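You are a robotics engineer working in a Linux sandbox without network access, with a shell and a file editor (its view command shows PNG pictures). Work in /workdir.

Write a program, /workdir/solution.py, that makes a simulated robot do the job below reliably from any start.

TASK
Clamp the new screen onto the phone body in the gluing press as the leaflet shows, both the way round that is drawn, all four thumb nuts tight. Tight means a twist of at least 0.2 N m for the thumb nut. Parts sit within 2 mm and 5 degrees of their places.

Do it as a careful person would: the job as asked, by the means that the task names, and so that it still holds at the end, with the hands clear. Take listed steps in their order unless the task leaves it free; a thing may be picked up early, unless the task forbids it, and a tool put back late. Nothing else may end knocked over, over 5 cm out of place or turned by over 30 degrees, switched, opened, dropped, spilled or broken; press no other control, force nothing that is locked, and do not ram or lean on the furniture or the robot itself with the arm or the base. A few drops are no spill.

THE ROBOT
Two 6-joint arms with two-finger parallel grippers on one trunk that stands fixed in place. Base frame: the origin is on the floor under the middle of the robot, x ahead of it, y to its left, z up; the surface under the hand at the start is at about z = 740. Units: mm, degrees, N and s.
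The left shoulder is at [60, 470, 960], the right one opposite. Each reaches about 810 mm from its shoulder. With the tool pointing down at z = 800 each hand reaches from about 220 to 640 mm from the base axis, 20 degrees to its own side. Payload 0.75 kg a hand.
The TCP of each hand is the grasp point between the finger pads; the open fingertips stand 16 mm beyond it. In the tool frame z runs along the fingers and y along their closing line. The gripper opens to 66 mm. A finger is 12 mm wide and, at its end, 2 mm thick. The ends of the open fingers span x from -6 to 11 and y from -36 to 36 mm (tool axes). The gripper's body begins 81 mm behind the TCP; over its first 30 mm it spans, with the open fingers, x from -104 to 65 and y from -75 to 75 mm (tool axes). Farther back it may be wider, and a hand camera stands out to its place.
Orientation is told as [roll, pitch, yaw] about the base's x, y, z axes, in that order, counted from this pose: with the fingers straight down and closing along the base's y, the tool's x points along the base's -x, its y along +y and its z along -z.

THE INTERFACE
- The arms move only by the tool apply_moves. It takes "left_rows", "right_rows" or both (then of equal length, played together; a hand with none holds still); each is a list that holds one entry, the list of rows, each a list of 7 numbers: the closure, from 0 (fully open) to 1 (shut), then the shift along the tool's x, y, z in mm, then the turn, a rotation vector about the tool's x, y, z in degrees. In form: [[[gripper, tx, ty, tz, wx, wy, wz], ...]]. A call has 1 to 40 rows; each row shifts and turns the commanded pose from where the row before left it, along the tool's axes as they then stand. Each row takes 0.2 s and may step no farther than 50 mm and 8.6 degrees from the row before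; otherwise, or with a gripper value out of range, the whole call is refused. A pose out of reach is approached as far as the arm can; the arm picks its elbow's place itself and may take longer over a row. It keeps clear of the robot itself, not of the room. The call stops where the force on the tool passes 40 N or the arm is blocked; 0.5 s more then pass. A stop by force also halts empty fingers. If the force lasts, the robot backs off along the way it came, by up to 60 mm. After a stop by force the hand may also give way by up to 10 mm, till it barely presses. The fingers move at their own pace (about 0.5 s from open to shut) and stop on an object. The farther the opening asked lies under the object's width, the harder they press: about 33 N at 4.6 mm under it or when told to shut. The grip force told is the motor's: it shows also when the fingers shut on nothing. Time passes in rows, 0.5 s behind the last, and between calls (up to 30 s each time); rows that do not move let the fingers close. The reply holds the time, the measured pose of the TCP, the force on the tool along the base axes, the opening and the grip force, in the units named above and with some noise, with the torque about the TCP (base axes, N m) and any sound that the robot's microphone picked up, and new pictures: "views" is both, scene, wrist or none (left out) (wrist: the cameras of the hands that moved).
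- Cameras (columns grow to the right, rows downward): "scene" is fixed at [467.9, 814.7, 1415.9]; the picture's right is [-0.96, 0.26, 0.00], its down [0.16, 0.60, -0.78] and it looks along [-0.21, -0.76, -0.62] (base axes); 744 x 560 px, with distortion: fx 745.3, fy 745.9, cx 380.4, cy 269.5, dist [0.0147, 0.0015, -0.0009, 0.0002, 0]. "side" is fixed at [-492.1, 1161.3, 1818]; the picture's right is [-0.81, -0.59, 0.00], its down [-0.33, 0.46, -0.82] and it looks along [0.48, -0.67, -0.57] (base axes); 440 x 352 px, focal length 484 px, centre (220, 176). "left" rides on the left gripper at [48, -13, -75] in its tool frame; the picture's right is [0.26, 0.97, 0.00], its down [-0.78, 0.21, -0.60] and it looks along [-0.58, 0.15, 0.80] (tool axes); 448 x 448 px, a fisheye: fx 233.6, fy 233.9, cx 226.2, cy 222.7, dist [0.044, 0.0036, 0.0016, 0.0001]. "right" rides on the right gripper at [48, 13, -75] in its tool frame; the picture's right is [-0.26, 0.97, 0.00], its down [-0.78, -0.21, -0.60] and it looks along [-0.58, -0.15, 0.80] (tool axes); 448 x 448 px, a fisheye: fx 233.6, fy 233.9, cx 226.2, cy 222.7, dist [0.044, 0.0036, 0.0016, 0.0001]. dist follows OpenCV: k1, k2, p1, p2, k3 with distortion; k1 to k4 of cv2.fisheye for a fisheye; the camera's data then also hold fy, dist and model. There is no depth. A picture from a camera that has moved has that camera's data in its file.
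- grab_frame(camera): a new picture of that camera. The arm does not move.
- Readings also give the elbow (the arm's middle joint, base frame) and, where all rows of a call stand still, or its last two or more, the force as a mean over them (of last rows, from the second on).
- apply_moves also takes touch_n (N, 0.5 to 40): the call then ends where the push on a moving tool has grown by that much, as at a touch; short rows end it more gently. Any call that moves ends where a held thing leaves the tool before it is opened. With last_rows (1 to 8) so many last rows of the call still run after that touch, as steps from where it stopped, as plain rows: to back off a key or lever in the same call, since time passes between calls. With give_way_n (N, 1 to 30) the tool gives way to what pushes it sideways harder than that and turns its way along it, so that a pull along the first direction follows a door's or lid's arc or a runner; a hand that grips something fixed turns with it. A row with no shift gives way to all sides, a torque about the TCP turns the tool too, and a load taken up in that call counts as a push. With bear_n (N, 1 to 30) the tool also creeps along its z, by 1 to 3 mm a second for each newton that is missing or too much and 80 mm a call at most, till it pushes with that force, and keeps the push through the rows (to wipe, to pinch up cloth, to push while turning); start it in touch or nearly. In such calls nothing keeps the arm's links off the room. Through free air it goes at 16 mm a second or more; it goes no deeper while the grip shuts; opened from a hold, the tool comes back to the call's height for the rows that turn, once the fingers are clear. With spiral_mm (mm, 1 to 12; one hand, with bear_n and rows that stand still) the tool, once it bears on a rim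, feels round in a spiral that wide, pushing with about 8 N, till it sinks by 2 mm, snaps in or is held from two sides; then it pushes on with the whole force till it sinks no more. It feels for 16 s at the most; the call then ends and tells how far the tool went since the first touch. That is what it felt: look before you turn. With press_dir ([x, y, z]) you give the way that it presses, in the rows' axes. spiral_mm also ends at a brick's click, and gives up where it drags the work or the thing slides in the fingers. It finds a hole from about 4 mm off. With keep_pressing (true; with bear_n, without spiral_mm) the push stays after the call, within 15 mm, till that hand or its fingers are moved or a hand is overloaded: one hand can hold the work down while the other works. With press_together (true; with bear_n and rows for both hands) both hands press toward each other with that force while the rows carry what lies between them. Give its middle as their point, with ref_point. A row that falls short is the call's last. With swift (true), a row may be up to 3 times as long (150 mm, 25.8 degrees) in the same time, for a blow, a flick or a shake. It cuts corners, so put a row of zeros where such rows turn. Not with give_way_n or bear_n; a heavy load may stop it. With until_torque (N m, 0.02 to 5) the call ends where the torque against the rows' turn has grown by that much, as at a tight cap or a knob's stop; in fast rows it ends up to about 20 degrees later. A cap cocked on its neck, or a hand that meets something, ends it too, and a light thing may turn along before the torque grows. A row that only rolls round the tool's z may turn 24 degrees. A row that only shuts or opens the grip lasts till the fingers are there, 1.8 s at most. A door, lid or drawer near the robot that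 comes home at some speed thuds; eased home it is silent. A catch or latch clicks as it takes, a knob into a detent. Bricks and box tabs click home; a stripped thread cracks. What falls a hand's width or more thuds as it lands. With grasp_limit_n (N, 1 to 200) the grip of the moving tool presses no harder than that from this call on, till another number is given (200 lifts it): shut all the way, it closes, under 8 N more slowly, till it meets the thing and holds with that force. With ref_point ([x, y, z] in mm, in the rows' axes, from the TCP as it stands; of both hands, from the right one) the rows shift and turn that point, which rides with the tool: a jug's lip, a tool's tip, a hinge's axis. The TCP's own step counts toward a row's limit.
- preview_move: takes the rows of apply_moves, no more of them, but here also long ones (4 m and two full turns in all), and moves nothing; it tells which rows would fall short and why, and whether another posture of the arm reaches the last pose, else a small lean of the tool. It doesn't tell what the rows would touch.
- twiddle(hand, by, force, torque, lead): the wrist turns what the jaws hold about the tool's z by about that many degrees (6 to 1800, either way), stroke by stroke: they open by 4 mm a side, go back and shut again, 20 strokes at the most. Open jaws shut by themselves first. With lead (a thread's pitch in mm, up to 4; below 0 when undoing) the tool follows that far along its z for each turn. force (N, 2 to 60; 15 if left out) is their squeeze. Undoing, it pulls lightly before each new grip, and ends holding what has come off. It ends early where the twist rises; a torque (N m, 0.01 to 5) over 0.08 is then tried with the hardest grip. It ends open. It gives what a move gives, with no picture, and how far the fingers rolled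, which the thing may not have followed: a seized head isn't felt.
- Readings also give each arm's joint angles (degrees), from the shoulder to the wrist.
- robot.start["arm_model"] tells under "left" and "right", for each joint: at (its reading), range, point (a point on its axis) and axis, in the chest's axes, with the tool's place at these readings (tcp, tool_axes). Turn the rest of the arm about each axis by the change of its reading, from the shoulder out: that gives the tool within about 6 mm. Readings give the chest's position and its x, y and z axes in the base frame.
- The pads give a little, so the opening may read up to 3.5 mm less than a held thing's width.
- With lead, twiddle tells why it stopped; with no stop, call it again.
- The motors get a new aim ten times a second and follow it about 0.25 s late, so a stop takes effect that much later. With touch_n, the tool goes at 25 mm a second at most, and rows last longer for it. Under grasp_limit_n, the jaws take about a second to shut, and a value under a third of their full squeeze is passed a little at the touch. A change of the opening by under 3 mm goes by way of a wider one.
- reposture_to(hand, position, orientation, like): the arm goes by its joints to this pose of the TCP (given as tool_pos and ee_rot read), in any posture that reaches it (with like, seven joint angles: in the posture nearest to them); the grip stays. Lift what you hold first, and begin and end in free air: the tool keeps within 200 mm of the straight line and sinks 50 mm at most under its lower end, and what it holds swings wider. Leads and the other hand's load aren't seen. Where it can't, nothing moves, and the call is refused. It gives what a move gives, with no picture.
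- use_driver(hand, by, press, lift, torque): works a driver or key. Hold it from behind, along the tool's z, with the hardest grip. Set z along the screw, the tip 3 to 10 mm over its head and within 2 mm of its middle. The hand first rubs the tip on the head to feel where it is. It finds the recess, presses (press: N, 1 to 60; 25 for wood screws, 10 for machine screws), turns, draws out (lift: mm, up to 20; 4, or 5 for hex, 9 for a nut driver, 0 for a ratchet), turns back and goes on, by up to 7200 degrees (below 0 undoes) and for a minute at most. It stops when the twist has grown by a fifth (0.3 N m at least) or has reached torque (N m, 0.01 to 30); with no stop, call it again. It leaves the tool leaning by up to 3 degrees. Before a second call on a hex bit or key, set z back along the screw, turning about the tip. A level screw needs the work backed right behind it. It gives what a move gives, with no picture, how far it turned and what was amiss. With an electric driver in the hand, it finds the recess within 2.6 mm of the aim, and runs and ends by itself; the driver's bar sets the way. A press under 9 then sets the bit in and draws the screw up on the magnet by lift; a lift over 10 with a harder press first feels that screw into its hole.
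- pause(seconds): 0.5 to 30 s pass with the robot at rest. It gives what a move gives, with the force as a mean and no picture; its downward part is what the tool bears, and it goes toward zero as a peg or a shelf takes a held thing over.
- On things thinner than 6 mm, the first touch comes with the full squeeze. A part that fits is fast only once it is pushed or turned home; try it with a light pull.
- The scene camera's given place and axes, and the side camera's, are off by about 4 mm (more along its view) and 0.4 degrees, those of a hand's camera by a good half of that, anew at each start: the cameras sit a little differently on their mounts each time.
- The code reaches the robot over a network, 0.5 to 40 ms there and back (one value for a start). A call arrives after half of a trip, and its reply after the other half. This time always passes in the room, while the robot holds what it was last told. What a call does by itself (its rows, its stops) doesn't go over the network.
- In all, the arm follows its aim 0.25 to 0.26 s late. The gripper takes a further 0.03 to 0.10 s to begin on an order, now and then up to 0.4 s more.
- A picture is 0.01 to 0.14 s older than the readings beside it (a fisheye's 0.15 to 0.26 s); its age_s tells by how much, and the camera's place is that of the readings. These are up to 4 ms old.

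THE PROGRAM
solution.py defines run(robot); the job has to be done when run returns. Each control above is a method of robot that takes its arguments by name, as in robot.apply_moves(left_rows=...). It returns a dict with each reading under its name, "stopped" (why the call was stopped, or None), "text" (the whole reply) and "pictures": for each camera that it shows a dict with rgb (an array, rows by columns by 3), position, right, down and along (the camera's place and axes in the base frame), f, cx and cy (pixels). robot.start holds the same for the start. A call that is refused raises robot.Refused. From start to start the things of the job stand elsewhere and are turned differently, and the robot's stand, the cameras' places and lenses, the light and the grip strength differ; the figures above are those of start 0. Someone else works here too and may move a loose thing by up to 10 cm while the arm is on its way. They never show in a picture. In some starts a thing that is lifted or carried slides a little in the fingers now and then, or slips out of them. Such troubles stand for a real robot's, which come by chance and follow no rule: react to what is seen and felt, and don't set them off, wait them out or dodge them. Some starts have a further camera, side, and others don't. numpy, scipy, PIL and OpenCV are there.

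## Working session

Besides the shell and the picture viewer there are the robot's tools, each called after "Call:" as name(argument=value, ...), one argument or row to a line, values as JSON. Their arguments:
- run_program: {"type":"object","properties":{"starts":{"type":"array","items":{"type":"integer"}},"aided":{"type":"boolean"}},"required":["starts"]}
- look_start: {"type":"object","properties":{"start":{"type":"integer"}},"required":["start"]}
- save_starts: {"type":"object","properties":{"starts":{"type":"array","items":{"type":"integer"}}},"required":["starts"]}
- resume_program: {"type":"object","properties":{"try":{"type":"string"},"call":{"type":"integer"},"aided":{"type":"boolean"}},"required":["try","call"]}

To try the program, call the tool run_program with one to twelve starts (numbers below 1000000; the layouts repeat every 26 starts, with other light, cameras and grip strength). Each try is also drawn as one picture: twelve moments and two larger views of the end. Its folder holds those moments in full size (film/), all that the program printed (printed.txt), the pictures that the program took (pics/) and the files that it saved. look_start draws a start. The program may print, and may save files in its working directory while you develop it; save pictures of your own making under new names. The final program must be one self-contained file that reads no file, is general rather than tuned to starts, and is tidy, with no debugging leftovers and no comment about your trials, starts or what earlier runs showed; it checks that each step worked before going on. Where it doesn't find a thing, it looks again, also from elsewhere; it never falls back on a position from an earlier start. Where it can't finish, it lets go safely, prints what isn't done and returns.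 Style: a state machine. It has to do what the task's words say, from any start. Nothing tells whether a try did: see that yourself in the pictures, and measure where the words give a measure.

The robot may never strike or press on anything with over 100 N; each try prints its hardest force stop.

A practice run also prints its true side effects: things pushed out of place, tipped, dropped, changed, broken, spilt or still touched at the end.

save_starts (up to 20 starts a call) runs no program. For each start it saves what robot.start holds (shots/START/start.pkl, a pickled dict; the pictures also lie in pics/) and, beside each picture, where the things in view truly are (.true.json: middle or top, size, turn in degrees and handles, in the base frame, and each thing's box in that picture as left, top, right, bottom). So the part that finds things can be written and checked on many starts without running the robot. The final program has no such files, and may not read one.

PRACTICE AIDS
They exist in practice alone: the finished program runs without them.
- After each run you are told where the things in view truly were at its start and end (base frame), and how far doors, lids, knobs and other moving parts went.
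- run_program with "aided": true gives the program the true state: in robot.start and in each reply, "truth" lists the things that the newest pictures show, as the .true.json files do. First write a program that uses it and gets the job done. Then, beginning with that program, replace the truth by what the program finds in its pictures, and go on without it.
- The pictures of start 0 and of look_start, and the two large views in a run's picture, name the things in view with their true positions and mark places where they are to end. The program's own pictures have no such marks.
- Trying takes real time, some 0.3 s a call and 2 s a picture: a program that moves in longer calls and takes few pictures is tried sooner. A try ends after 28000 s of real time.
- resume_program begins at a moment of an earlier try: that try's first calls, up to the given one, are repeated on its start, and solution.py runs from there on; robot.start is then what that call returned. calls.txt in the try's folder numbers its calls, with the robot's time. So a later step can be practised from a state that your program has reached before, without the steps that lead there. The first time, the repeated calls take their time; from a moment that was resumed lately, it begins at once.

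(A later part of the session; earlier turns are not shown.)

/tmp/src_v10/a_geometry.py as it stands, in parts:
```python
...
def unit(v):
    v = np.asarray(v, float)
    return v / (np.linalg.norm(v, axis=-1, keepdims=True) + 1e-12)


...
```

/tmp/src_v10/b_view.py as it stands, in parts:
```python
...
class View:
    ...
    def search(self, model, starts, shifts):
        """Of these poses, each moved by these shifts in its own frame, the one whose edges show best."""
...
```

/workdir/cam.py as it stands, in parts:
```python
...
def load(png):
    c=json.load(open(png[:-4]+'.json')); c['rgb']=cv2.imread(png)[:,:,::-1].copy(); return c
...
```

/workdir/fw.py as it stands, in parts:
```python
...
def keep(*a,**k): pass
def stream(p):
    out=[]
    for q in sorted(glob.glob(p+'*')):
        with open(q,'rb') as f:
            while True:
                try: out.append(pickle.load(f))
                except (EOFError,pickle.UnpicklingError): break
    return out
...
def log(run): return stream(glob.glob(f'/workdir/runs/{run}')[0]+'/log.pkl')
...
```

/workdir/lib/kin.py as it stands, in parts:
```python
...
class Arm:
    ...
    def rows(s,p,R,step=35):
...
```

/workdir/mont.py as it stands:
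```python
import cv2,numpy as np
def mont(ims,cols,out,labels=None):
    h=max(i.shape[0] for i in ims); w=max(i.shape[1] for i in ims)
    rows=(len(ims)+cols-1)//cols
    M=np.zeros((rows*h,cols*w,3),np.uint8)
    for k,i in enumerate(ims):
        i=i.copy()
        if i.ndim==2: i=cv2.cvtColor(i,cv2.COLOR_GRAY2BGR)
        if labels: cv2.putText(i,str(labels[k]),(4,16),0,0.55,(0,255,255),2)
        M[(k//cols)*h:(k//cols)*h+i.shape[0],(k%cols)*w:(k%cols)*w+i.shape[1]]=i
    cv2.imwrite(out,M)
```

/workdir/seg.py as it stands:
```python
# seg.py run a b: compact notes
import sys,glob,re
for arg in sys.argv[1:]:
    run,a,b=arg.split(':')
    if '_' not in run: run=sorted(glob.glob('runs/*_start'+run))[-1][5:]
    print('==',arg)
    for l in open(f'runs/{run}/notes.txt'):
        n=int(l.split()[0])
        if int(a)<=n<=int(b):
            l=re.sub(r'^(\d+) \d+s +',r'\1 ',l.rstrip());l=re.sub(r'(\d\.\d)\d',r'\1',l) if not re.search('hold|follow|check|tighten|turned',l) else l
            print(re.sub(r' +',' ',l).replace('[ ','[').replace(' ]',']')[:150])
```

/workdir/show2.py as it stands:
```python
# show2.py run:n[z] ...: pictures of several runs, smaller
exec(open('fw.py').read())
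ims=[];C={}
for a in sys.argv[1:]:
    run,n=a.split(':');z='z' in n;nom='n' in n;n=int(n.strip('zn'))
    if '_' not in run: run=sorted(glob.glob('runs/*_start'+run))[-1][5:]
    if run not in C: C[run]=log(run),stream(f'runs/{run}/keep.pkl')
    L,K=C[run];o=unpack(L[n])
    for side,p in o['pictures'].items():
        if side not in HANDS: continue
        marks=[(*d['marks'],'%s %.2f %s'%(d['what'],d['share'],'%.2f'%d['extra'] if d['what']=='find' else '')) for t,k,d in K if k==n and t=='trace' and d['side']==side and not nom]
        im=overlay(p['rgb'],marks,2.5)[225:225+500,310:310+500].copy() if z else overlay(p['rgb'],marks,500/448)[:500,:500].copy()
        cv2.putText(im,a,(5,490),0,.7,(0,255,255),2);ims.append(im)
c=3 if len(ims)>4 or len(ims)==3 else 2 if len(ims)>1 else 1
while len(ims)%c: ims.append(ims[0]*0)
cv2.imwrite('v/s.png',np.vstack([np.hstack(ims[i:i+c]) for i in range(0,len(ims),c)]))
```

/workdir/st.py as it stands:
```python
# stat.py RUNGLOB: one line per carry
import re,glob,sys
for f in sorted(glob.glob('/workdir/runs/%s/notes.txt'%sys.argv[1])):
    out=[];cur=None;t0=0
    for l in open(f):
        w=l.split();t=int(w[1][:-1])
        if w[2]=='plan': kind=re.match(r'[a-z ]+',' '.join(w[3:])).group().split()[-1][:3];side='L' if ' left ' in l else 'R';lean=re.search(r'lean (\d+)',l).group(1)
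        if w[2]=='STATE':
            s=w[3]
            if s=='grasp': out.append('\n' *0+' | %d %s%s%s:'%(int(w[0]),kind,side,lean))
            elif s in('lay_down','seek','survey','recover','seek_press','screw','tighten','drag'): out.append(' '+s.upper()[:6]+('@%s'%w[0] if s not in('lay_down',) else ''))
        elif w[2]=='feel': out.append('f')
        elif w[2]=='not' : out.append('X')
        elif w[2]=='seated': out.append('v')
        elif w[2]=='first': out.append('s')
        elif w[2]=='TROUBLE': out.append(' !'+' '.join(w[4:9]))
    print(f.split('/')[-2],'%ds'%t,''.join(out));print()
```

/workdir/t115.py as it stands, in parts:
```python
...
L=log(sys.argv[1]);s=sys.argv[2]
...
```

```bash
cd /workdir; python st.py '028_start109'; python seg.py 109:28:75 | cut -c1-140
```

```text
028_start109 1489s  SURVEY@2 | 13 bloL21:v | 35 bloR21:v !right arm was stopped: stopped RECOVE@52 | 56 bloR21:ffffXffffXffffXffffX LAY_DO | 123 bloL0:v SEEK@149 | 151 bloR39: LAY_DO | 186 bloL21:ffffXffffXffffXffffX LAY_DO | 252 bloL21:ffffXffffXffffXffffXffffXffffXffffXffffX LAY_DO | 378 bloL21:ffffXffffXffffXffffXffffXffffX LAY_DO | 468 bloL21:ffffXffffXffffXffffXffffXffffXffffX LAY_DO | 579 bloL21:ffffXffffXffffXffffXffffXffffXffffXffffX LAY_DO | 689 bloL21:ffffXffffXffffXffffXXffffXffffXffffX LAY_DO | 787 bloL21:ffffXffffXffffXffffXffffXffffXffffXffffX LAY_DO | 891 bloL21:ffffXffffXffffXffffXffffXffffXffffXffffX LAY_DO

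== 109:28:75
28 lower: left 4.2 pushed 0.0 [0.2 -0.0]
29 lower: left 2.5 pushed 1.9 [0.1 0.0]
30 lower: left 2.4 pushed 4.8 [0.1 0.1]
31 lower: left 2.4 pushed 8.8 [0.1 0.1]
31 seated [0.1 0.1 -0.4 -0.1 -0.5 -0.2]
33 STATE check
33 follow press 0.98 233 [0.08 -0.87 0.25 0.02 -0.05 -0.16]
33 check corner block 0.99 116 [-0.23 -0.16 -0.65 0.29 0.17 0.42]
33 STATE choose
33 plan corner block [532.2 -102.2 742.] right cost 4.8 lean 21 width 13 place [63.4 -29.4]
33 STATE approach
35 found off by [-3.2 -0.2 1.2] lean 0
35 plan corner block [529.0 -102.4 743.2] right cost 4.9 lean 21 width 13 place [63.4 -29.4]
35 STATE grasp
36 follow corner block 0.99 174 [0.77 0.45 -0.56 0.1 -0.02 -0.03]
37 aim 0 [3.8 2.2 0. 0.7 -0.8 -0.0] height 6.8
38 aim 1 [0.2 -0.9 0. -0.0 -0.3 0.2] height 7.7
38 lower: left 7.7 pushed 0.0 [-1.8 -2.7]
39 lower: left 0.6 pushed 0.0 [-1.5 -1.9]
40 gripped 12.1 [1.4 1.9 -0.5 0.2 -0.0 0.5]
41 hold corner block 0.90 119 [-0.87 0.38 1.78 -0.64 0.46 1.3]
41 overhang -2.3
41 STATE insert
42 hold corner block 0.95 124 [-0.01 -0.1 -0.06 -0.38 -0.01 0.29]
42 follow press 0.89 157 [1.76 0.05 -4.15 -0.44 0.09 0.38]
43 hold corner block 0.84 110 [0.03 -0.01 -0. -0.2 -0.04 0.1]
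43 follow press 0.45 76 [-1.01 0.83 0.49 -0.29 -0.11 0.14]
43 aim 0 [2.6 3.0 0. 0.3 -0.3 0.0] height 6.5
44 aim 1 [-0.1 0.4 0. -0.3 0.2 0.4] height 6.9
44 lower: left 10.9 pushed 0.0 [-1.5 -1.3]
45 lower: left 7.0 pushed 0.0 [-0.7 -1.4]
46 lower: left 4.4 pushed 0.0 [-0.8 -1.4]
47 lower: left -0.8 pushed 0.0 [0.3 -0.2]
47 lower: left 5.7 pushed 0.0 [0.3 -0.2]
48 lower: left 4.3 pushed 2.6 [0.1 -0.2]
49 lower: left 3.9 pushed 5.8 [-0.3 -0.6]
49 lower: left 1.9 pushed 0.0 [-0.3 -0.6]
50 lower: left 1.9 pushed 2.0 [-0.4 -0.7]
51 lower: left 1.8 pushed 4.9 [-0.4 -0.7]
51 seated [-0.4 -0.7 -1.7 -0.5 0.0 0.0]
52 stopped stopped in row 1 (right hand): the force on the tool passed its limit at 40 N (the readings are from after the stop); the command
52 TROUBLE the right arm was stopped: stopped in row 1 (right hand): the force on the tool passed its limit at 40 N (the readings are from a
52 STATE recover
55 STATE choose
55 plan corner block [368.3 -211.0 742.] right cost 4.9 lean 21 width 13 place [63.4 -29.4]
55 STATE approach
56 found off by [0.1 1.8 3.3] lean 0
56 plan corner block [368.5 -209.1 745.3] right cost 4.7 lean 21 width 29 place [63.4 -29.4]
56 STATE grasp
57 follow corner block 0.84 143 [0.24 0.31 -0.3 0.19 0.16 -0.25]
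58 aim 0 [1.8 2.5 0. 0.4 -0.6 -0.2] height 7.9
59 aim 1 [1.3 0.9 0. 0.0 -0.3 -0.0] height 6.6
60 aim 2 [1.2 0.8 0. 0.0 -0.3 -0.0] height 6.5
61 aim 3 [1.2 0.8 0. 0.0 -0.3 -0.0] height 6.4
62 aim 4 [-0.9 -0.2 0. -0.1 0.1 0.4] height 4.7
62 lower: left 4.7 pushed 0.0 [-2.8 -1.8]
63 lower: left 1.1 pushed 0.0 [-1.2 -1.4]
64 lower: left 0.2 pushed 1.1 [-1.0 -1.0]
65 gripped 28.0 [1.1 -1.0 -0.1 -0.2 -0.2 0.3]
66 hold corner block 0.89 114 [0.24 -0.55 1.11 0.94 -0.37 -0.6]
66 overhang -3.0
66 STATE insert
67 hold corner block 0.55 71 [0.1 0.07 -0.23 -0.01 -0.02 -0.05]
67 follow press 0.97 103 [-0.23 1.02 1.93 0.16 0.4 -0.18]
68 hold corner block 0.66 84 [0.02 -0.07 0.13 -0.26 0.02 0.04]
68 follow press 0.99 93 [0.15 -0.2 -0.27 0.04 -0.03 -0.03]
68 aim 0 [3.8 0.4 0. 0.0 -0.7 -0.5] height 8.4
69 aim 1 [0.7 -0.5 0. -0.2 -0.2 0.0] height 8.6
69 lower: left 12.6 pushed 0.0 [-1.0 -2.6]
70 lower: left 12.6 pushed 3.9 [-1.5 -2.8]
71 lower: left 12.7 pushed 8.1 [-1.7 -2.9]
72 feel [-1.2 -1.1 -12.8 -0.8 -0.8 1.4]
73 feel [-2.1 -1.3 -12.6 -0.0 -0.0 1.1]
74 feel [0.1 0.2 -12.4 -0.0 -1.1 1.0]
75 feel [-4.2 -3.0 -12.8 -1.8 -0.0 0.7]
```

View /workdir/runs/028_start109/film.png

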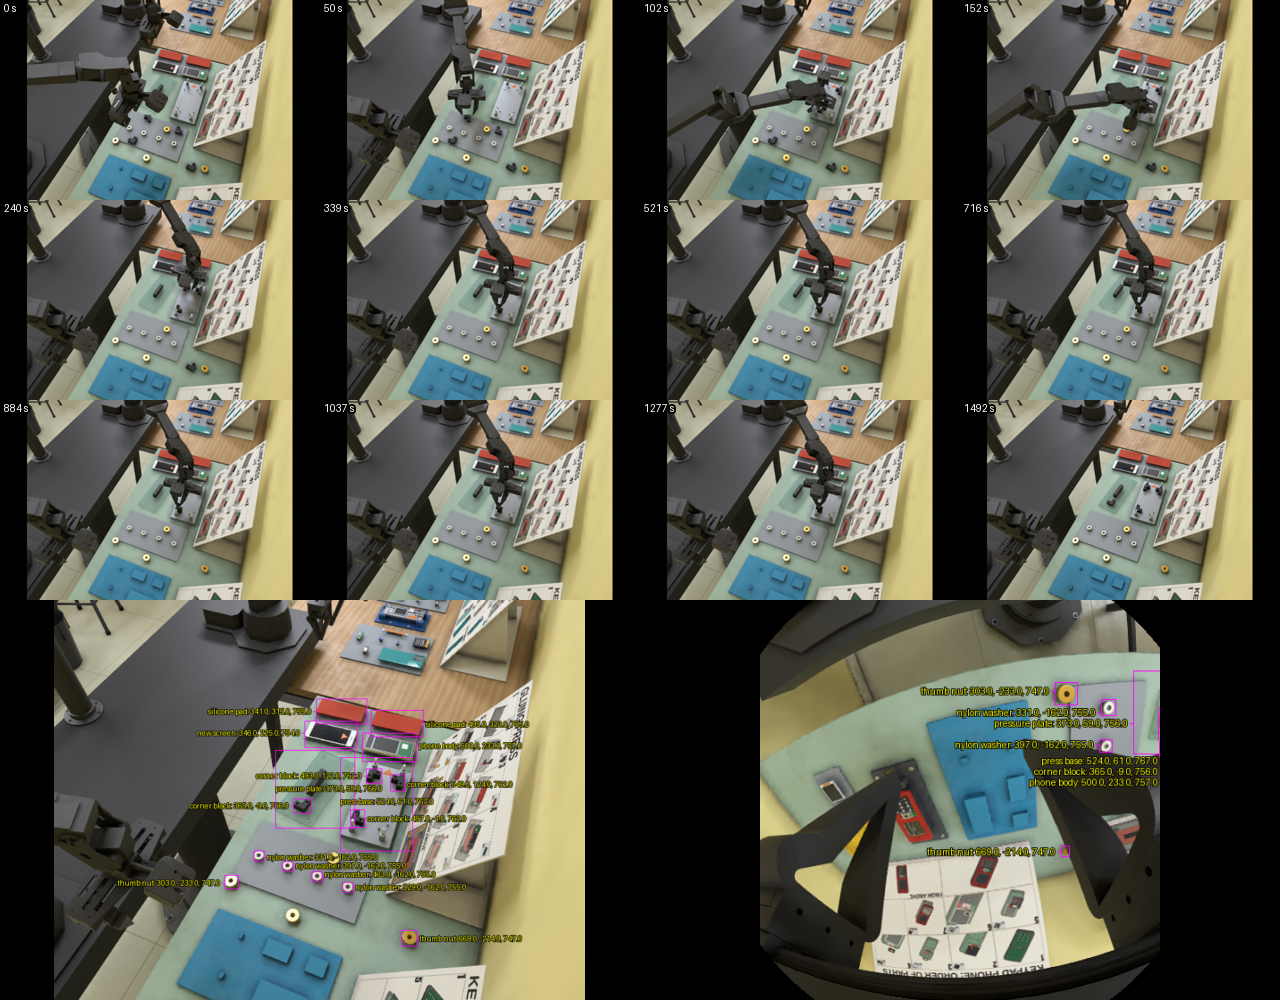

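```bash
cd /workdir; cat t115.py; python - <<'EOF'
exec(open('fw.py').read())
with open('runs/028_start109/log.pkl','rb') as f: L=[pickle.load(f) for _ in range(57)]
for n in range(42,56):
    o=L[n];k=o['call'];rows=k[1].get('right_rows',[[]])[0]
    print(n,k[0][:6],len(rows),rows[-1][0] if rows else '',np.round(np.sum(rows,0)[1:4],1) if rows else '',o['right_tool_pos'],o['right_contact_force'],o['right_opening'])
EOF
```

```text
exec(open('fw.py').read())
import re
L=log(sys.argv[1]);s=sys.argv[2]
for n in range(int(sys.argv[3]),int(sys.argv[4])+1):
    o=L[n];rows=o['call'][1].get(s+'_rows',[[]])[0]
    print(n,o['call'][0][:5],len(rows),np.array(o[s+'_tool_pos']),np.array(o[s+'_joint angles']),np.array(o[s+'_contact_force']),o['stopped'],[l for l in o['text'].split('\n') if not re.match(r'(left|right|clock|chest)',l)][:3] if 0 else '')
print(L[int(sys.argv[3])+3]['text'][:600])
42 apply_ 8 1.0 [-91.9  43.1  36.9] [485.3, 10.0, 810.5] [-5.5, -4.4, -0.4] 12.1
43 apply_ 4 1.0 [10.5 -6.9 14.1] [489.9, 6.3, 791.3] [-4.2, -4.2, 1.7] 12.1
44 apply_ 2 1.0 [-4.2  0.7  1. ] [492.7, 8.7, 791.8] [-1.1, -1.8, 0.5] 12.1
45 apply_ 2 1.0 [3.3 1.  4.8] [492.0, 8.8, 788.0] [-2.9, -2.8, 0.1] 12.1
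46 apply_ 2 1.0 [2.4 0.7 3.4] [492.1, 8.9, 785.4] [-4.9, -4.3, 2.4] 12.1
47 apply_ 2 1.0 [2.3 0.7 3.3] [491.0, 7.7, 780.2] [-4.0, -3.9, 0.9] 12.1
48 apply_ 2 1.0 [1.7 0.5 2.5] [491.2, 7.8, 778.8] [-6.9, -6.7, 4.8] 12.1
49 apply_ 2 1.0 [3.4 1.1 5. ] [491.7, 8.1, 778.5] [0.6, -0.1, 6.1] 12.1
50 apply_ 2 1.0 [0.8 0.3 1.2] [491.8, 8.2, 778.5] [2.0, 1.1, 7.4] 12.1
51 apply_ 2 1.0 [1.2 0.4 1.8] [491.8, 8.2, 778.4] [-3.8, -4.3, 9.2] 12.1
52 apply_ 1 0.6045454545454545 [0. 0. 0.] [489.4, 8.9, 778.1] [0.4, 0.8, -0.9] 25.8
53 apply_ 1 0.4121212121212121 [0. 0. 0.] [489.0, 9.3, 778.3] [0.6, 0.3, 0.0] 38.9
54 apply_ 4 0.4121212121212121 [-23.9   0.  -46. ] [488.5, 9.6, 814.6] [3.5, 3.4, -2.1] 38.9
55 repost 0   [489.6, 11.3, 821.9] [-2.4, -1.9, -1.9] 38.9
```

```bash
cd /workdir; python st.py '028_start1[01][^9]' | cut -c1-900; python st.py '028_start12*' | cut -c1-900
```

```text
028_start109 1489s  SURVEY@2 | 13 bloL21:v | 35 bloR21:v !right arm was stopped: stopped RECOVE@52 | 56 bloR21:ffffXffffXffffXffffX LAY_DO | 123 bloL0:v SEEK@149 | 151 bloR39: LAY_DO | 186 bloL21:ffffXffffXffffXffffX LAY_DO | 252 bloL21:ffffXffffXffffXffffXffffXffffXffffXffffX LAY_DO | 378 bloL21:ffffXffffXffffXffffXffffXffffX LAY_DO | 468 bloL21:ffffXffffXffffXffffXffffXffffXffffX LAY_DO | 579 bloL21:ffffXffffXffffXffffXffffXffffXffffXffffX LAY_DO | 689 bloL21:ffffXffffXffffXffffXXffffXffffXffffX LAY_DO | 787 bloL21:ffffXffffXffffXffffXffffXffffXffffXffffX LAY_DO | 891 bloL21:ffffXffffXffffXffffXffffXffffXffffXffffX LAY_DO

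028_start120 1442s  SURVEY@2 | 12 bloR0:v | 32 bloR7:fv | 57 bloR27:ffffv | 93 bloR0: LAY_DO | 116 bloL7:v | 140 padL7:v | 159 bodL7:fv | 187 scrL7:XXv | 226 padL7:Xv | 257 plaL14:v | 285 wasR0:v | 310 wasR7: LAY_DO | 327 wasL0:v | 358 wasR7:v | 384 wasR7: LAY_DO | 402 wasL0: !fingers missed the washer RECOVE@412 | 415 wasL0:ffv | 447 nutR7: !right arm was stopped: stopped RECOVE@456 SEEK@460 | 462 nutR69: LAY_DO | 479 nutL0:sv SCREW@500 | 543 nutR7:sv SCREW@563 | 605 nutR7:Xsv SCREW@630 | 672 nutR14: LAY_DO | 690 nutL7:sv SCREW@712 TIGHTE@751 TIGHTE@783 TIGHTE@803 TIGHTE@827 TIGHTE@853 TIGHTE@864 TIGHTE@879 TIGHTE@908

028_start125 1421s  SURVEY@2 | 12 bloR0:Xv | 42 bloL7:v | 70 bloR14:v | 93 bloR0: LAY_DO | 112 bloL0:v | 138 padL0:fv | 167 bodL0:v | 189 scrL0:v SEEK@208 | 210 padL7:v | 229 plaL0:v | 255 wasR0:v | 280 wasR7:v | 305 wasL27: LAY_DO | 324 wasL0:v | 347 wasR0: LAY_DO | 367 wasL0:v | 397 nutR0: LAY_DO | 416 nutL0:sv SCREW@438 | 476 nutR0: LAY_DO | 498 nutL0:sv SCREW@523 | 564 nutR0:sv SCREW@584 | 634 nutR14:sv SCREW@660 TIGHTE@729 TIGHTE@745 TIGHTE@779 TIGHTE@812 TIGHTE@829 TIGHTE@844 TIGHTE@858 TIGHTE@872
```

```bash
cd /workdir; for s in 106 107 108 111 112 113 115 116 117; do python st.py 028_start$s | head -1 | sed 's/TIGHTE@[0-9]*/T/g; s/LAY_DO/LD/g; s/SCREW@/S@/g'; done; python seg.py 106:780:905 | grep -v -E 'follow|aim|lower' | cut -c1-110 | head -90
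```

```text
028_start106 1660s  SURVEY@2 | 13 bloL14:fv | 37 bloL14:XffffXv | 79 bloR7: LD | 98 bloL0:v | 126 bloR27: LD | 142 bloL0:v | 166 padL0:v | 186 bodL0:v | 208 scrL0:Xv | 237 padL7:v | 255 plaL0:ffv | 282 wasR7: LD | 300 wasL0:v | 330 wasR14:v | 353 wasL14: LD | 374 wasL0:v | 406 wasR27:v | 448 nutR14:sXsv S@479 | 525 nutR7: LD | 542 nutL0:sv S@564 | 606 nutR7: LD | 625 nutL0:sv S@649 | 688 nutR27:sv S@708 !thumb nut does not come RECOVE@882 S@884 T T T T T T T T
028_start107 1687s  SURVEY@2 | 12 bloR0:ffffv | 41 bloR14:v | 59 bloR0: LD | 79 bloL0:v | 103 bloR7: LD !right arm was stopped: stopped RECOVE@114 SEEK@118 | 120 bloR7: LD !right arm was stopped: stopped RECOVE@130 SEEK@134 | 137 bloL0: !fingers missed the corner block RECOVE@145 SEEK@148 SEEK@150 SEEK@152 SEEK@158 | 160 bloL7: !corner block is not where RECOVE@161 SEEK@164 | 171 bloL27:v | 193 padL7:v | 214 bodL7:Xv | 235 scrL7:v | 255 padL7:Xv | 285 padL7:v SURVEY@318 | 328 plaL7:v | 349 wasR0:v | 375 wasR7:v | 399 wasR33:v | 423 wasL39:v | 445 nutR0:sv S@468 | 513 nutR7:sv S@533 S@555 | 590 nutL27:sv S@620 | 698 nutR33:sv S@720 T S@835 T T T T T T T T
028_start108 1584s  SURVEY@2 | 12 bloR14:v | 34 bloR0: LD | 57 bloL7:v | 86 bloR21:Xfv | 113 bloR14: LD | 135 bloL0:fv | 161 padL21:v | 183 bodL14:fv | 206 scrL14:v | 225 padL21:XXXXXv | 293 plaL21:Xv | 332 wasR7:v | 358 wasR21:v | 396 wasR0: LD | 416 wasL7:v | 443 wasR0: LD | 465 wasL7:v | 496 nutR7:Xsv S@520 | 581 nutR0: LD | 602 nutL7:sv S@625 | 670 nutR21:Xsv S@691 | 825 nutR0: LD | 844 nutL0:sv S@863 T T T T T T T T
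028_start111 1767s  SURVEY@2 | 13 bloL21:ffv | 37 bloR0: LD | 55 bloL7:Xv | 86 bloR7: LD | 102 bloL0:Xfv | 141 bloR27: LD | 170 bloL0:v | 191 padL0:fv | 217 bodL0:v | 237 scrL0:v | 257 padL0:XXv | 295 plaL0:v | 317 wasR21:v | 340 wasL21:v | 370 wasR0: LD SEEK@395 | 397 wasL0:v | 422 wasL27: LD | 438 wasL21:fffv | 466 nutR21:sv S@483 | 637 nutL21:sv S@659 | 823 nutR0: LD | 839 nutL0:sv S@866 SEEK@904 SURVEY@909 | 919 nutR69: LD | 938 nutL0:sv S@962 T T T T T T T T
028_start112 1332s  SURVEY@2 | 12 bloR21:v | 36 bloL7:v | 63 bloR0: LD | 80 bloL0:v | 100 bloL21:v | 120 padL0:v | 147 bodL0:v | 174 scrL7:v | 191 padL7:v | 213 plaL0:v | 234 wasR7:v | 258 wasL7:v | 281 wasL14:v | 303 wasR21:v | 325 nutL7:sv S@351 | 388 nutR0: LD | 405 nutL0:sXsv S@443 | 479 nutR7:XXsv S@505 | 571 nutR21:sv S@595 T T T T T T T T
028_start113 1480s  SURVEY@2 | 13 bloL0:v | 43 bloL14:fffv | 72 bloL14:fv | 96 bloL33:v | 117 padL0:v | 138 bodL0:v | 160 scrL0:v | 183 padL7:Xv | 215 plaL0: !pressure plate is not in RECOVE@222 !left arm was stopped: stopped RECOVE@223 SEEK@227 | 229 plaL0:v | 250 wasL7:v | 284 wasL14:v | 316 wasL27: LD | 336 wasL27:v | 363 wasR33: LD | 382 wasL39:v | 408 nutL27:sv S@431 | 478 nutR33:sv S@496 | 550 nutL39:sv S@575 | 622 nutR45:sv S@647 T T T T T T T T
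028_start115 1502s  SURVEY@2 SEEK@12 | 14 bloR7:v | 40 bloL14:v | 66 bloR0: LD | 84 bloL0:fv | 119 bloR27:fv | 145 padL0:v | 166 bodL0:v | 192 scrL0:v | 210 padL0: !silicone pad is not where RECOVE@211 | 214 padL7:Xv | 244 plaL7:v | 268 wasR0: LD | 286 wasL0:v | 316 wasR0: LD | 335 wasL0:v | 371 wasR7: LD | 391 wasR14:v | 416 wasR7:v | 443 nutR14:sXsv S@471 | 571 nutR21: LD | 590 nutL0:sv S@618 | 663 nutR0: LD !right arm was stopped: stopped RECOVE@676 SEEK@680 | 685 nutL21:sv S@713 | 754 nutR0:sv S@777 T T T T T T T T
028_start116 1415s  SURVEY@2 | 12 bloR7:v | 36 bloR7:v | 62 bloR14:v | 88 bloR0: LD | 106 bloL21:v | 133 padL27:fv | 157 bodL0: LD | 174 bodL27:v | 199 scrL27:XXXv | 245 padL27:v | 268 plaR14:fv | 293 wasR0: LD | 312 wasL14: !left arm was stopped: stopped RECOVE@322 SEEK@326 | 329 wasR0:v | 356 wasR7: LD | 375 wasL14:v | 400 wasR7:v | 423 wasR21:v | 448 nutR0:sv S@474 | 513 nutR7:sv S@538 | 576 nutR27:sv S@596 SEEK@649 | 651 nutR0: LD | 668 nutL14:sv S@687 T T T T T T T T
028_start117 1331s  SURVEY@2 | 13 bloL7:ffv | 39 bloL7:fv | 65 bloR21:v | 89 bloL27:v | 115 padL0:v | 140 bodL0:v | 162 scrL7:XXv | 206 padL7:v | 226 plaL0:v | 253 wasL14:fffv | 285 wasR14:v | 310 wasL21: LD | 330 wasL0:v | 363 wasR21:v | 385 nutR14:sv S@413 | 477 nutR0: LD | 495 nutL0:sv S@520 | 560 nutR0: LD | 581 nutL0:sv S@606 | 646 nutR27:Xsv S@664 T T T T T T T T
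== 106:780:905
780 turned -0.05 [0.41 -0.46 -1.17 -0.18 0.32 0.24] [1.48 1.03 1.09]
783 check thumb nut 0.94 72 [0.08 -0.44 1.09 0.02 -0.08 0.]
783 back 1.0 [-0.3 1.7 -0.7 0.2 0.2 -0.1]
784 grip 25.5 [2.5 -0.0 11.5]
785 turned -0.03 [0.5 -0.3 -1.23 -0.36 0.36 0.62] [1.51 1.51 0.04]
788 check thumb nut 0.92 71 [-0.02 -0.32 0.48 0.06 -0.32 0.]
788 back 0.4 [0.1 2.1 -1.5 0.3 0.3 -0.1]
789 grip 25.7 [2.2 0.1 11.7]
790 turned -0.01 [0.5 -0.16 -1.57 -0.25 0.57 0.26] [1.89 1.66 0.14]
793 check thumb nut 0.91 70 [0.03 -0.5 0.01 -0. 0.07 -0.]
793 back 0.0 [0.2 1.9 -0.6 0.2 0.1 -0.]
794 grip 26.2 [2.1 0.2 10.6]
795 turned 0.05 [0.42 0.23 -2.31 -0.23 1. 0.81] [1.63 0.61 -0.17]
798 check thumb nut 0.94 72 [0.01 -0.48 -0.36 -0.03 -0.13 0.]
798 back 0 [-0.2 1.0 -0.1 0.2 0.3 -0.1]
799 grip 26.2 [1.8 0.1 13.2]
800 turned 0.02 [0.35 -0.76 -0.55 0.02 -0.09 0.27] [1.25 1.45 0.71]
803 check thumb nut 0.93 71 [-0.09 -0.34 -0.9 0.11 -0.12 0.]
803 back 0 [0.9 1.2 -1.0 0.2 0.1 0.0]
804 grip 26.1 [-0.7 0.1 10.6]
805 turned 0.01 [0.34 -0.06 -1.96 -0.2 0.79 -0.07] [1.1 0.1 1.28]
808 check thumb nut 0.92 71 [-0.04 -0.32 -0.59 0.03 0.04 -0.]
808 back 0 [0.4 1.4 -0.4 0.3 0.3 -0.2]
809 grip 25.8 [0.8 -0.1 13.1]
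810 turned -0.02 [0.37 0.12 -2.33 -0.22 1.06 0.18] [1.35 0.09 0.97]
813 check thumb nut 0.87 67 [-0.05 -0.32 -0.44 -0.07 0.01 -0.]
813 back 0 [0.1 1.1 -0.4 0.3 0.3 -0.3]
814 grip 26.0 [0.9 -0.0 11.9]
815 turned -0.02 [0.39 0.12 -2.29 -0.13 1.05 -0.02] [1.55 0.68 0.83]
818 check thumb nut 0.91 69 [-0.1 -0.27 -0.72 0.05 0.06 -0.]
818 back 0 [0.3 1.6 -1.0 0.2 0.3 -0.0]
819 grip 25.5 [0. 0.2 11.5]
820 turned 0.01 [0.12 -0.22 -1.77 -0.59 0.29 0.2] [-0.04 -3.53 2.7]
823 check thumb nut 0.88 68 [-0.07 -0.44 -0.49 0.11 0.14 -0.]
823 back 0 [1.1 0.6 -0.8 0.3 0.4 -0.2]
824 grip 25.4 [-0.0 -0.0 13.5]
825 turned 0.02 [-0.05 -0.07 -1.81 -0.44 0.04 0.16] [-0.46 -4.77 1.01]
828 check thumb nut 0.88 67 [-0.01 -0.3 -0.53 -0.01 0.06 0.]
828 back 0 [0.3 0.2 -1.2 0.1 0.2 -0.2]
829 grip 25.3 [0.9 0.3 11.8]
830 turned -0.02 [0.36 0.11 -2.2 -0.24 0.9 0.11] [1.26 0.06 0.61]
833 check thumb nut 0.91 70 [-0.05 -0.33 -0.67 0.09 0.06 0.]
833 back 0 [1.1 0.8 -0.8 0.3 0.3 -0.0]
834 grip 25.3 [0.8 -0.0 13.6]
835 turned 0.02 [0.32 0.17 -2.4 -0.03 1.07 -0.09] [1.43 0.17 0.92]
838 check thumb nut 0.88 68 [-0.03 -0.37 -0.4 0.12 0.09 0.]
838 back 0 [1.0 1.0 -1.0 0.3 0.3 -0.0]
839 grip 25.1 [0.3 -0.0 12.3]
840 turned 0.07 [-0.12 0.19 -2.71 -0.45 0.61 0.76] [-0.35 -6.13 3.08]
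843 check thumb nut 0.88 67 [-0.01 -0.36 -0.54 0.16 0.09 0.]
843 back 0 [0.9 0.5 -1.2 0.4 0.4 0.0]
844 grip 25.4 [0.7 0.0 14.2]
845 turned -0.00 [0.31 -0.04 -1.77 -0.03 0.49 -0.07] [1.4 0.26 -0.27]
848 check thumb nut 0.86 66 [-0.03 -0.33 -0.47 -0.06 -0.09 -0.]
848 back 0 [1.2 1.0 -1.3 0.3 0.5 -0.0]
849 grip 24.9 [0.0 0.2 14.8]
850 turned 0.04 [-0.07 -0.24 -1.62 -0.25 -0.04 -0.01] [-0.28 -4.36 1.65]
852 check thumb nut 0.89 68 [-0.05 -0.36 -0.53 -0.08 -0.11 0.]
852 back 0 [0.7 0.2 -1.8 0.2 0.3 0.0]
853 grip 24.9 [0.8 0.3 13.4]
854 turned 0.04 [0.31 0.03 -1.97 -0.03 0.63 0.08] [1.49 0.13 0.11]
857 check thumb nut 0.85 64 [-0.03 -0.43 -0.36 0.1 -0.02 -0.]
857 back 0 [0.8 0.1 -2.3 0.4 0.3 -0.0]
858 grip 24.9 [1.3 0.2 13.3]
859 turned 0.03 [0.35 -0.09 -1.64 -0.16 0.44 0.36] [1.39 0.29 -0.11]
862 check thumb nut 0.88 68 [0.02 -0.4 -0.3 0.04 0.06 -0.]
862 back 0 [1.5 0.8 -1.3 0.3 0.4 0.0]
863 grip 24.7 [0.3 -0.0 15.2]
864 turned 0.08 [-0.05 -0.2 -1.74 -0.47 0.05 0.53] [-0.52 -4.87 2.28]
867 check thumb nut 0.88 68 [-0.07 -0.47 -0.47 0.15 -0. 0.]
867 back 0 [1.5 0.4 -0.9 0.1 0.0 -0.0]
868 grip 24.8 [0.9 -0.1 13.6]
869 turned 0.01 [0.25 0.46 -2.81 -0.07 1.22 0.05] [0.98 -0.76 0.12]
872 check thumb nut 0.89 68 [0.05 -0.43 -0.19 0.2 0.04 0.]
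872 back 0 [1.8 1.0 -2.2 0.3 0.2 -0.2]
873 grip 24.4 [-0.2 0.0 12.5]
874 turned 0.05 [-0.22 0. -2.56 -0.57 0.23 0.68] [-0.24 -7.97 4.82]
877 check thumb nut 0.89 68 [0.03 -0.47 -0.21 0.13 -0.05 -0.]
877 back 0 [1.9 1.1 -2.2 0.3 0.2 0.1]
878 grip 24.4 [0.0 0.1 12.6]
879 turned 0.08 [0.23 -0.08 -1.75 -0.13 0.41 0.4] [0.94 -0.86 0.27]
882 check thumb nut 0.88 67 [0.01 -0.52 -0.28 0.05 -0.16 0.]
882 back 0 [1.5 0.6 -1.8 0.2 0.1 -0.0]
882 TROUBLE the thumb nut does not come to its seat
882 STATE recover
884 STATE choose
884 STATE screw
884 stroke of 17 left lean 21 [92. 34.3]
885 check thumb nut 0.97 72 [-0.08 -0.25 -0.49 0.05 -0. -0.]
```

```bash
cd /workdir; python seg.py 107:100:175 | grep -v -E 'aim|lower' | cut -c1-120; python show2.py 107:103 107:112 107:120 107:128 107:137 107:160
```

```text
== 107:100:175
101 STATE check
101 follow press 0.95 287 [-0.38 -0.43 0.64 0.14 -0.01 -0.]
101 check corner block 0.81 158 [-0.06 0.45 -1.26 0.81 0.3 0.14]
101 STATE choose
101 plan corner block [282.4 -275.2 742.] right cost 6.5 lean 7 width 13 spot [255.2 -61.2]
101 STATE approach
103 found off by [2.6 2.6 1.1] lean 10
103 plan corner block [285.0 -272.6 743.1] right cost 6.6 lean 7 width 13 spot [255.2 -61.2]
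103 STATE grasp
104 follow corner block 0.88 162 [0.7 -0.47 0.13 -0.6 -0.29 0.13]
112 gripped 12.0 [0.0 -1.6 0.9 -0.2 0. 0.2]
113 hold corner block 0.90 118 [-0.56 1.39 1.78 7.15 0.02 0.99]
113 overhang -2.5
113 STATE lay_down
114 stopped stopped in row 9 (right hand): the held thing left the tool; the commanded pose is now the measured one
114 TROUBLE the right arm was stopped: stopped in row 9 (right hand): the held thing left the tool; the commanded pose i
114 STATE recover
118 STATE seek
119 follow press 0.71 154 [0.01 0.41 0.87 0.07 0.06 -0.66]
119 STATE choose
119 plan corner block [284.8 -260.0 742.3] right cost 6.5 lean 0 width 13 spot [255.2 -61.2]
119 STATE approach
120 found off by [-0.6 4.2 1.1] lean 0
120 plan corner block [284.2 -255.8 743.4] right cost 6.8 lean 7 width 29 spot [251.0 82.6]
120 STATE grasp
121 follow corner block 0.79 147 [0.69 0.11 0.8 -0.41 -0.11 0.11]
128 gripped 28.1 [0.0 0.6 0.3 0.0 0.0 0.1]
129 hold corner block 0.94 116 [0.29 -0.06 0.49 -0.2 -0.45 -0.03]
129 overhang -2.7
129 STATE lay_down
130 stopped stopped in row 15 (right hand): the held thing left the tool; the commanded pose is now the measured one
130 TROUBLE the right arm was stopped: stopped in row 15 (right hand): the held thing left the tool; the commanded pose 
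130 STATE recover
134 STATE seek
135 follow press 0.76 334 [0.33 0.24 -0.05 0.11 0.01 0.75]
135 STATE choose
135 plan corner block [265.2 168.5 757.0] left cost 2.7 lean 14 width 13 place [-63.4 -29.4]
135 STATE approach
137 found off by [0.1 7.3 -0.8] lean 0
137 plan corner block [265.3 175.9 756.2] left cost 0.1 lean 0 width 13 place [-63.4 -29.4]
137 STATE grasp
138 follow corner block 0.56 104 [1. 0.63 -1.07 -0.29 -0.03 0.36]
145 gripped 0.0 [0.2 -1.2 0.3 -0.1 -0.0 -0.0]
145 TROUBLE the fingers missed the corner block
145 STATE recover
147 STATE choose
147 plan corner block [264.2 175.8 755.1] left cost 1.4 lean 0 width 13 place [-63.4 -29.4]
147 STATE approach
148 STATE seek
149 follow press 0.89 133 [-0.08 1.28 -0.33 -0.06 0.06 -0.02]
149 STATE choose
149 plan corner block [248.9 62.0 778.3] left cost 0.3 lean 0 width 13 place [-63.4 -29.4]
149 STATE approach
150 STATE seek
151 follow press 0.88 251 [-0.77 -0.54 -1.28 -0.25 0.13 0.14]
151 STATE choose
151 plan corner block [257.6 21.1 787.4] left cost 0.1 lean 0 width 13 place [-63.4 -29.4]
151 STATE approach
152 STATE seek
153 follow press 0.84 348 [-1. -0.39 -0.63 -0.08 0.14 0.15]
154 follow press 0.82 374 [0.13 0.1 -0.02 0.03 0.01 -0.09]
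155 follow press 0.89 412 [-0.29 -0.62 -0.45 -0.09 0.08 -0.08]
156 follow press 0.87 274 [-0.15 -0.14 -0.06 -0.01 0.04 0.]
157 follow press 0.89 443 [-0.02 -0.59 -0.15 -0.04 0.09 -0.09]
157 STATE choose
157 plan corner block [261.1 169.0 767.8] left cost 0.1 lean 0 width 13 place [-63.4 -29.4]
157 STATE approach
158 STATE seek
159 follow press 0.90 141 [-0.01 0.57 -0.24 -0.06 0.03 0.08]
159 STATE choose
159 plan corner block [248.2 61. 778.0] left cost 1.2 lean 0 width 13 place [-63.4 -29.4]
159 STATE approach
160 found off by [8.2 -24.1 5.5] lean 0
160 plan corner block [256.5 36.8 783.5] left cost 0.7 lean 7 width 29 place [-63.4 -29.4]
160 STATE grasp
161 follow corner block 0.46 83 [5.09 -9.83 -4.1 -0.65 -0.1 -0.28]
161 TROUBLE the corner block is not where it was
161 STATE recover
163 STATE choose
163 plan corner block [256.5 36.8 783.5] left cost 1.8 lean 0 width 29 place [-63.4 -29.4]
163 STATE approach
164 STATE seek
165 follow press 0.90 349 [-0.44 -0.48 0.03 -0.03 0.1 0.12]
166 follow press 0.91 416 [0.2 0.43 0.19 0.04 0.01 -0.16]
167 follow press 0.90 416 [-0.85 -0.51 -0.69 -0.12 0.1 0.14]
168 follow press 0.87 245 [0.15 0.14 0.31 0.06 -0.01 -0.03]
169 follow press 0.89 444 [0.39 -0.17 -0.16 -0.04 0.11 -0.1]
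169 STATE choose
169 plan corner block [273.5 -97.9 743.7] left cost 6.5 lean 21 width 29 place [-63.4 -29.4]
169 STATE approach
171 found off by [-3.1 3.3 -0.] lean 20
171 plan corner block [270.3 -94.5 743.7] left cost 5.4 lean 27 width 29 place [-63.4 -29.4]
171 STATE grasp
172 follow corner block 0.88 161 [-0.98 -1.47 0.61 -5.39 0.61 -0.56]
```

View /workdir/v/s.png

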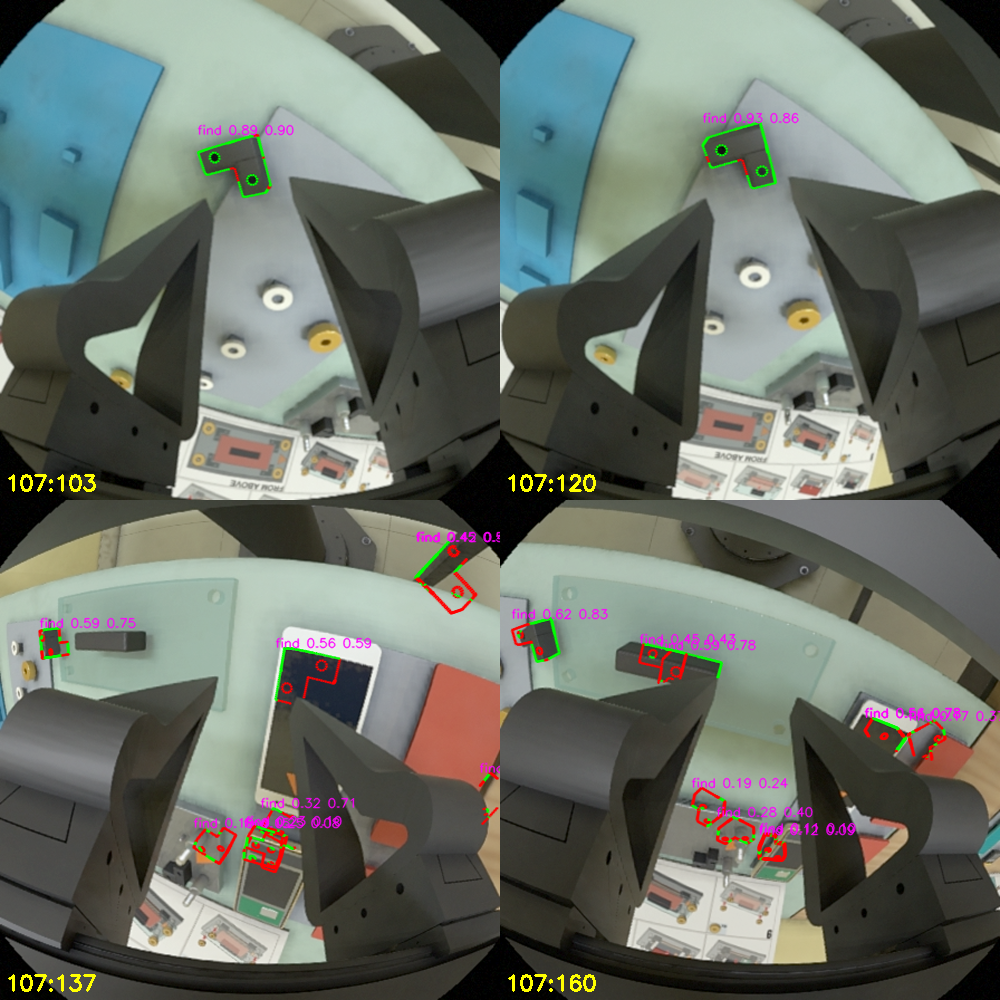

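```bash
cd /workdir; cat > t133.py <<'EOF'
exec(open('fw.py').read())
import re
for r in sorted(glob.glob('runs/02[0-68]_*')):
    if not os.path.exists(r+'/notes.txt'): continue
    N=open(r+'/notes.txt').read().split('\n')
    hits=[i for i,l in enumerate(N) if 'TROUBLE' in l and 'left the tool' in l]
    if not hits: continue
    L=[{k:v for k,v in o.items() if k!='pictures'} for o in log(r[5:])]
    for i in hits:
        n=int(N[i].split()[0]);s='left' if 'the left arm' in N[i] else 'right'
        kind=[l for l in N[:i] if ' plan ' in l][-1].split()[3:5]
        p0,p1=np.array(L[n-1][s+'_tool_pos']),np.array(L[n][s+'_tool_pos'])
        rows=L[n]['call'][1].get(s+'_rows',[[]])[0];k=int(re.search(r'row (\d+)',N[i]).group(1))
        g=[j for j in range(i,len(N)) if 'gripped' in N[j] and float(N[j].split()[3])>5]
        if not g: continue
        pl=[l for l in N[i:g[0]] if ' plan ' in l]
        if not pl: continue
        q=np.array([float(x) for x in re.search(r'\[([^\]]*)\]',pl[-1]).group(1).split()])
        d=p1-p0;u=unit(d[:2]);e=(q-p1)[:2]
        print(r[5:],n,kind[-1][:6] if '[' not in kind[-1] else kind[0],'row %d/%d'%(k,len(rows)),'gone %.0f z %.0f v %.0f'%(np.hypot(*d[:2]),p1[2],np.linalg.norm(rows[k-1][1:4])*5),'along %.0f across %.0f'%(e@u,u[0]*e[1]-u[1]*e[0]),'calls',int(N[g[0]].split()[0])-n)
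EOF
python t133.py
```

```text
Traceback (most recent call last):
  File "/workdir/t133.py", line 12, in <module>
    p0,p1=np.array(L[n-1][s+'_tool_pos']),np.array(L[n][s+'_tool_pos'])
                   ~^^^^^
IndexError: list index out of range
```

```bash
cd /workdir; cat > t134.py <<'EOF'
exec(open('fw.py').read())
import collections
good=collections.defaultdict(list);bad=collections.defaultdict(list)
for r in sorted(glob.glob('runs/02[568]_*')):
    N=open(r+'/notes.txt').read().split('\n');K=stream(r+'/keep.pkl')
    for i,l in enumerate(N):
        if 'found off' in l:
            n=int(l.split()[0]);d=[d for t,k,d in K if k==n and t=='trace' and d['what']=='find']
            kind=d[0]['kind'];sh=d[0]['share'] if len(d)==1 else max(x['share'] for x in d)
            nx=[m for m in N[i:i+60] if 'gripped' in m or 'TROUBLE' in m or 'STATE approach' in m][:1]
            ok=nx and ('gripped' in nx[0] and float(nx[0].split()[3])>5 or 'approach' in nx[0])
            (good if ok else bad)[kind].append((round(float(sh),2),r[7]+'/'+r[14:]+':%d'%n))
for k in good: print(k,len(good[k]),sorted(good[k])[:6],'\n    bad',sorted(bad[k]))
EOF
python t134.py
```

```text
corner block 203 [(0.65, '8/107:171'), (0.73, '5/62:79'), (0.73, '6/88:59'), (0.73, '8/120:32'), (0.74, '8/112:63'), (0.75, '8/112:36')] 
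    bad [(0.59, '8/107:137'), (0.62, '8/107:160'), (0.94, '5/70:228'), (1.0, '5/71:39')]
silicone pad 69 [(0.66, '8/107:285'), (0.71, '5/63:216'), (0.71, '5/67:233'), (0.71, '6/93:290'), (0.75, '8/115:145'), (0.76, '5/67:127')] 
    bad [(0.72, '5/71:133'), (0.73, '5/67:123'), (0.73, '6/93:131'), (0.74, '8/115:210'), (0.88, '5/66:153')]
phone body 39 [(0.7, '5/67:193'), (0.7, '6/74:202'), (0.7, '6/79:174'), (0.7, '6/93:188'), (0.73, '5/62:162'), (0.73, '5/64:211')] 
    bad []
screen 40 [(0.85, '6/79:200'), (0.89, '6/93:208'), (0.91, '6/84:183'), (0.92, '5/64:231'), (0.92, '6/93:242'), (0.92, '8/116:199')] 
    bad []
pressure plate 37 [(0.66, '5/67:286'), (0.75, '6/74:298'), (0.75, '8/107:328'), (0.8, '8/113:229'), (0.81, '6/74:280'), (0.82, '5/65:189')] 
    bad []
washer 198 [(0.85, '5/61:261'), (0.85, '8/113:250'), (0.9, '5/61:285'), (0.92, '6/75:296'), (0.92, '6/76:310'), (0.94, '6/74:326')] 
    bad [(1.0, '5/64:542')]
thumb nut 188 [(0.59, '6/93:815'), (0.68, '6/92:869'), (0.74, '6/88:680'), (0.76, '8/117:385'), (0.78, '5/64:669'), (0.78, '6/93:696')] 
    bad [(0.84, '6/74:595'), (0.95, '5/71:507')]
```

```bash
cd /workdir; sed -i "s/runs\/02\[0-68\]_\*/runs\/0[12][0-9]_*/; s/        n=int(N\[i\].split()\[0\]);/        if int(N[i].split()[0])>=len(L) or '027' in r: continue\n        n=int(N[i].split()[0]);/" t133.py; timeout 560 python t133.py
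```

```text
014_start24 388 nut row 1/1 gone 0 z 813 v 0 along 255 across 273 calls 11
016_start24 442 nut row 5/15 gone 19 z 812 v 3 along 141 across -278 calls 48
018_start12 368 washer row 2/2 gone 3 z 804 v 5 along 122 across 96 calls 19
018_start20 144 body row 2/3 gone 0 z 795 v 40 along -4 across 3 calls 15
018_start20 179 screen row 14/19 gone 143 z 811 v 63 along -20 across -30 calls 11
019_start11 296 washer row 2/2 gone 2 z 802 v 5 along 185 across -78 calls 16
019_start14 189 body row 25/31 gone 72 z 794 v 14 along -14 across 3 calls 12
021_start28 451 nut row 1/1 gone 0 z 782 v 0 along 18 across -70 calls 13
021_start28 541 nut row 9/9 gone 204 z 770 v 76 along -142 across 1 calls 15
021_start31 730 nut row 3/8 gone 12 z 779 v 197 along -13 across 3 calls 13
021_start36 123 block row 2/2 gone 2 z 781 v 32 along -19 across 2 calls 18
021_start36 219 screen row 9/20 gone 73 z 814 v 89 along -16 across -3 calls 14
021_start41 567 nut row 21/35 gone 8 z 833 v 2 along -159 across -291 calls 73
021_start47 204 plate row 1/1 gone 0 z 796 v 0 along -1 across 7 calls 14
025_start62 514 nut row 2/31 gone 5 z 842 v 1 along -357 across -235 calls 98
025_start62 760 nut row 24/26 gone 6 z 841 v 1 along 260 across 10 calls 88
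025_start63 547 nut row 1/1 gone 0 z 788 v 0 along -135 across 259 calls 14
025_start64 810 nut row 1/1 gone 0 z 786 v 0 along 11 across -2 calls 13
025_start65 424 nut row 2/2 gone 4 z 845 v 33 along -176 across -163 calls 70
025_start67 278 plate row 14/32 gone 51 z 829 v 36 along -26 across -8 calls 19
026_start72 126 pad row 4/4 gone 1 z 797 v 0 along 129 across 38 calls 24
026_start74 288 plate row 8/8 gone 161 z 849 v 0 along -113 across 4 calls 16
026_start79 619 nut row 1/1 gone 1 z 822 v 10 along 144 across -390 calls 58
026_start92 862 nut row 19/22 gone 9 z 815 v 2 along 305 across 283 calls 15
026_start93 218 screen row 15/19 gone 159 z 812 v 53 along 3 across -3 calls 57
026_start93 336 plate row 8/8 gone 130 z 837 v 0 along -128 across -3 calls 13
026_start93 645 nut row 1/1 gone 0 z 781 v 0 along -11 across -9 calls 11
026_start93 658 nut row 12/27 gone 44 z 799 v 35 along -142 across -215 calls 29
026_start93 689 nut row 8/8 gone 225 z 764 v 80 along -135 across 2 calls 14
028_start107 114 block row 9/10 gone 151 z 787 v 73 along -139 across 3 calls 14
028_start107 130 block row 15/17 gone 281 z 794 v 76 along -122 across -0 calls 48
028_start113 223 plate row 1/1 gone 0 z 795 v 0 along -2 across 3 calls 13
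028_start115 676 nut row 8/8 gone 232 z 775 v 80 along -122 across -2 calls 20
028_start116 322 washer row 4/4 gone 1 z 770 v 0 along -36 across 48 calls 17
028_start120 456 nut row 16/24 gone 151 z 808 v 66 along -48 across -11 calls 12
```

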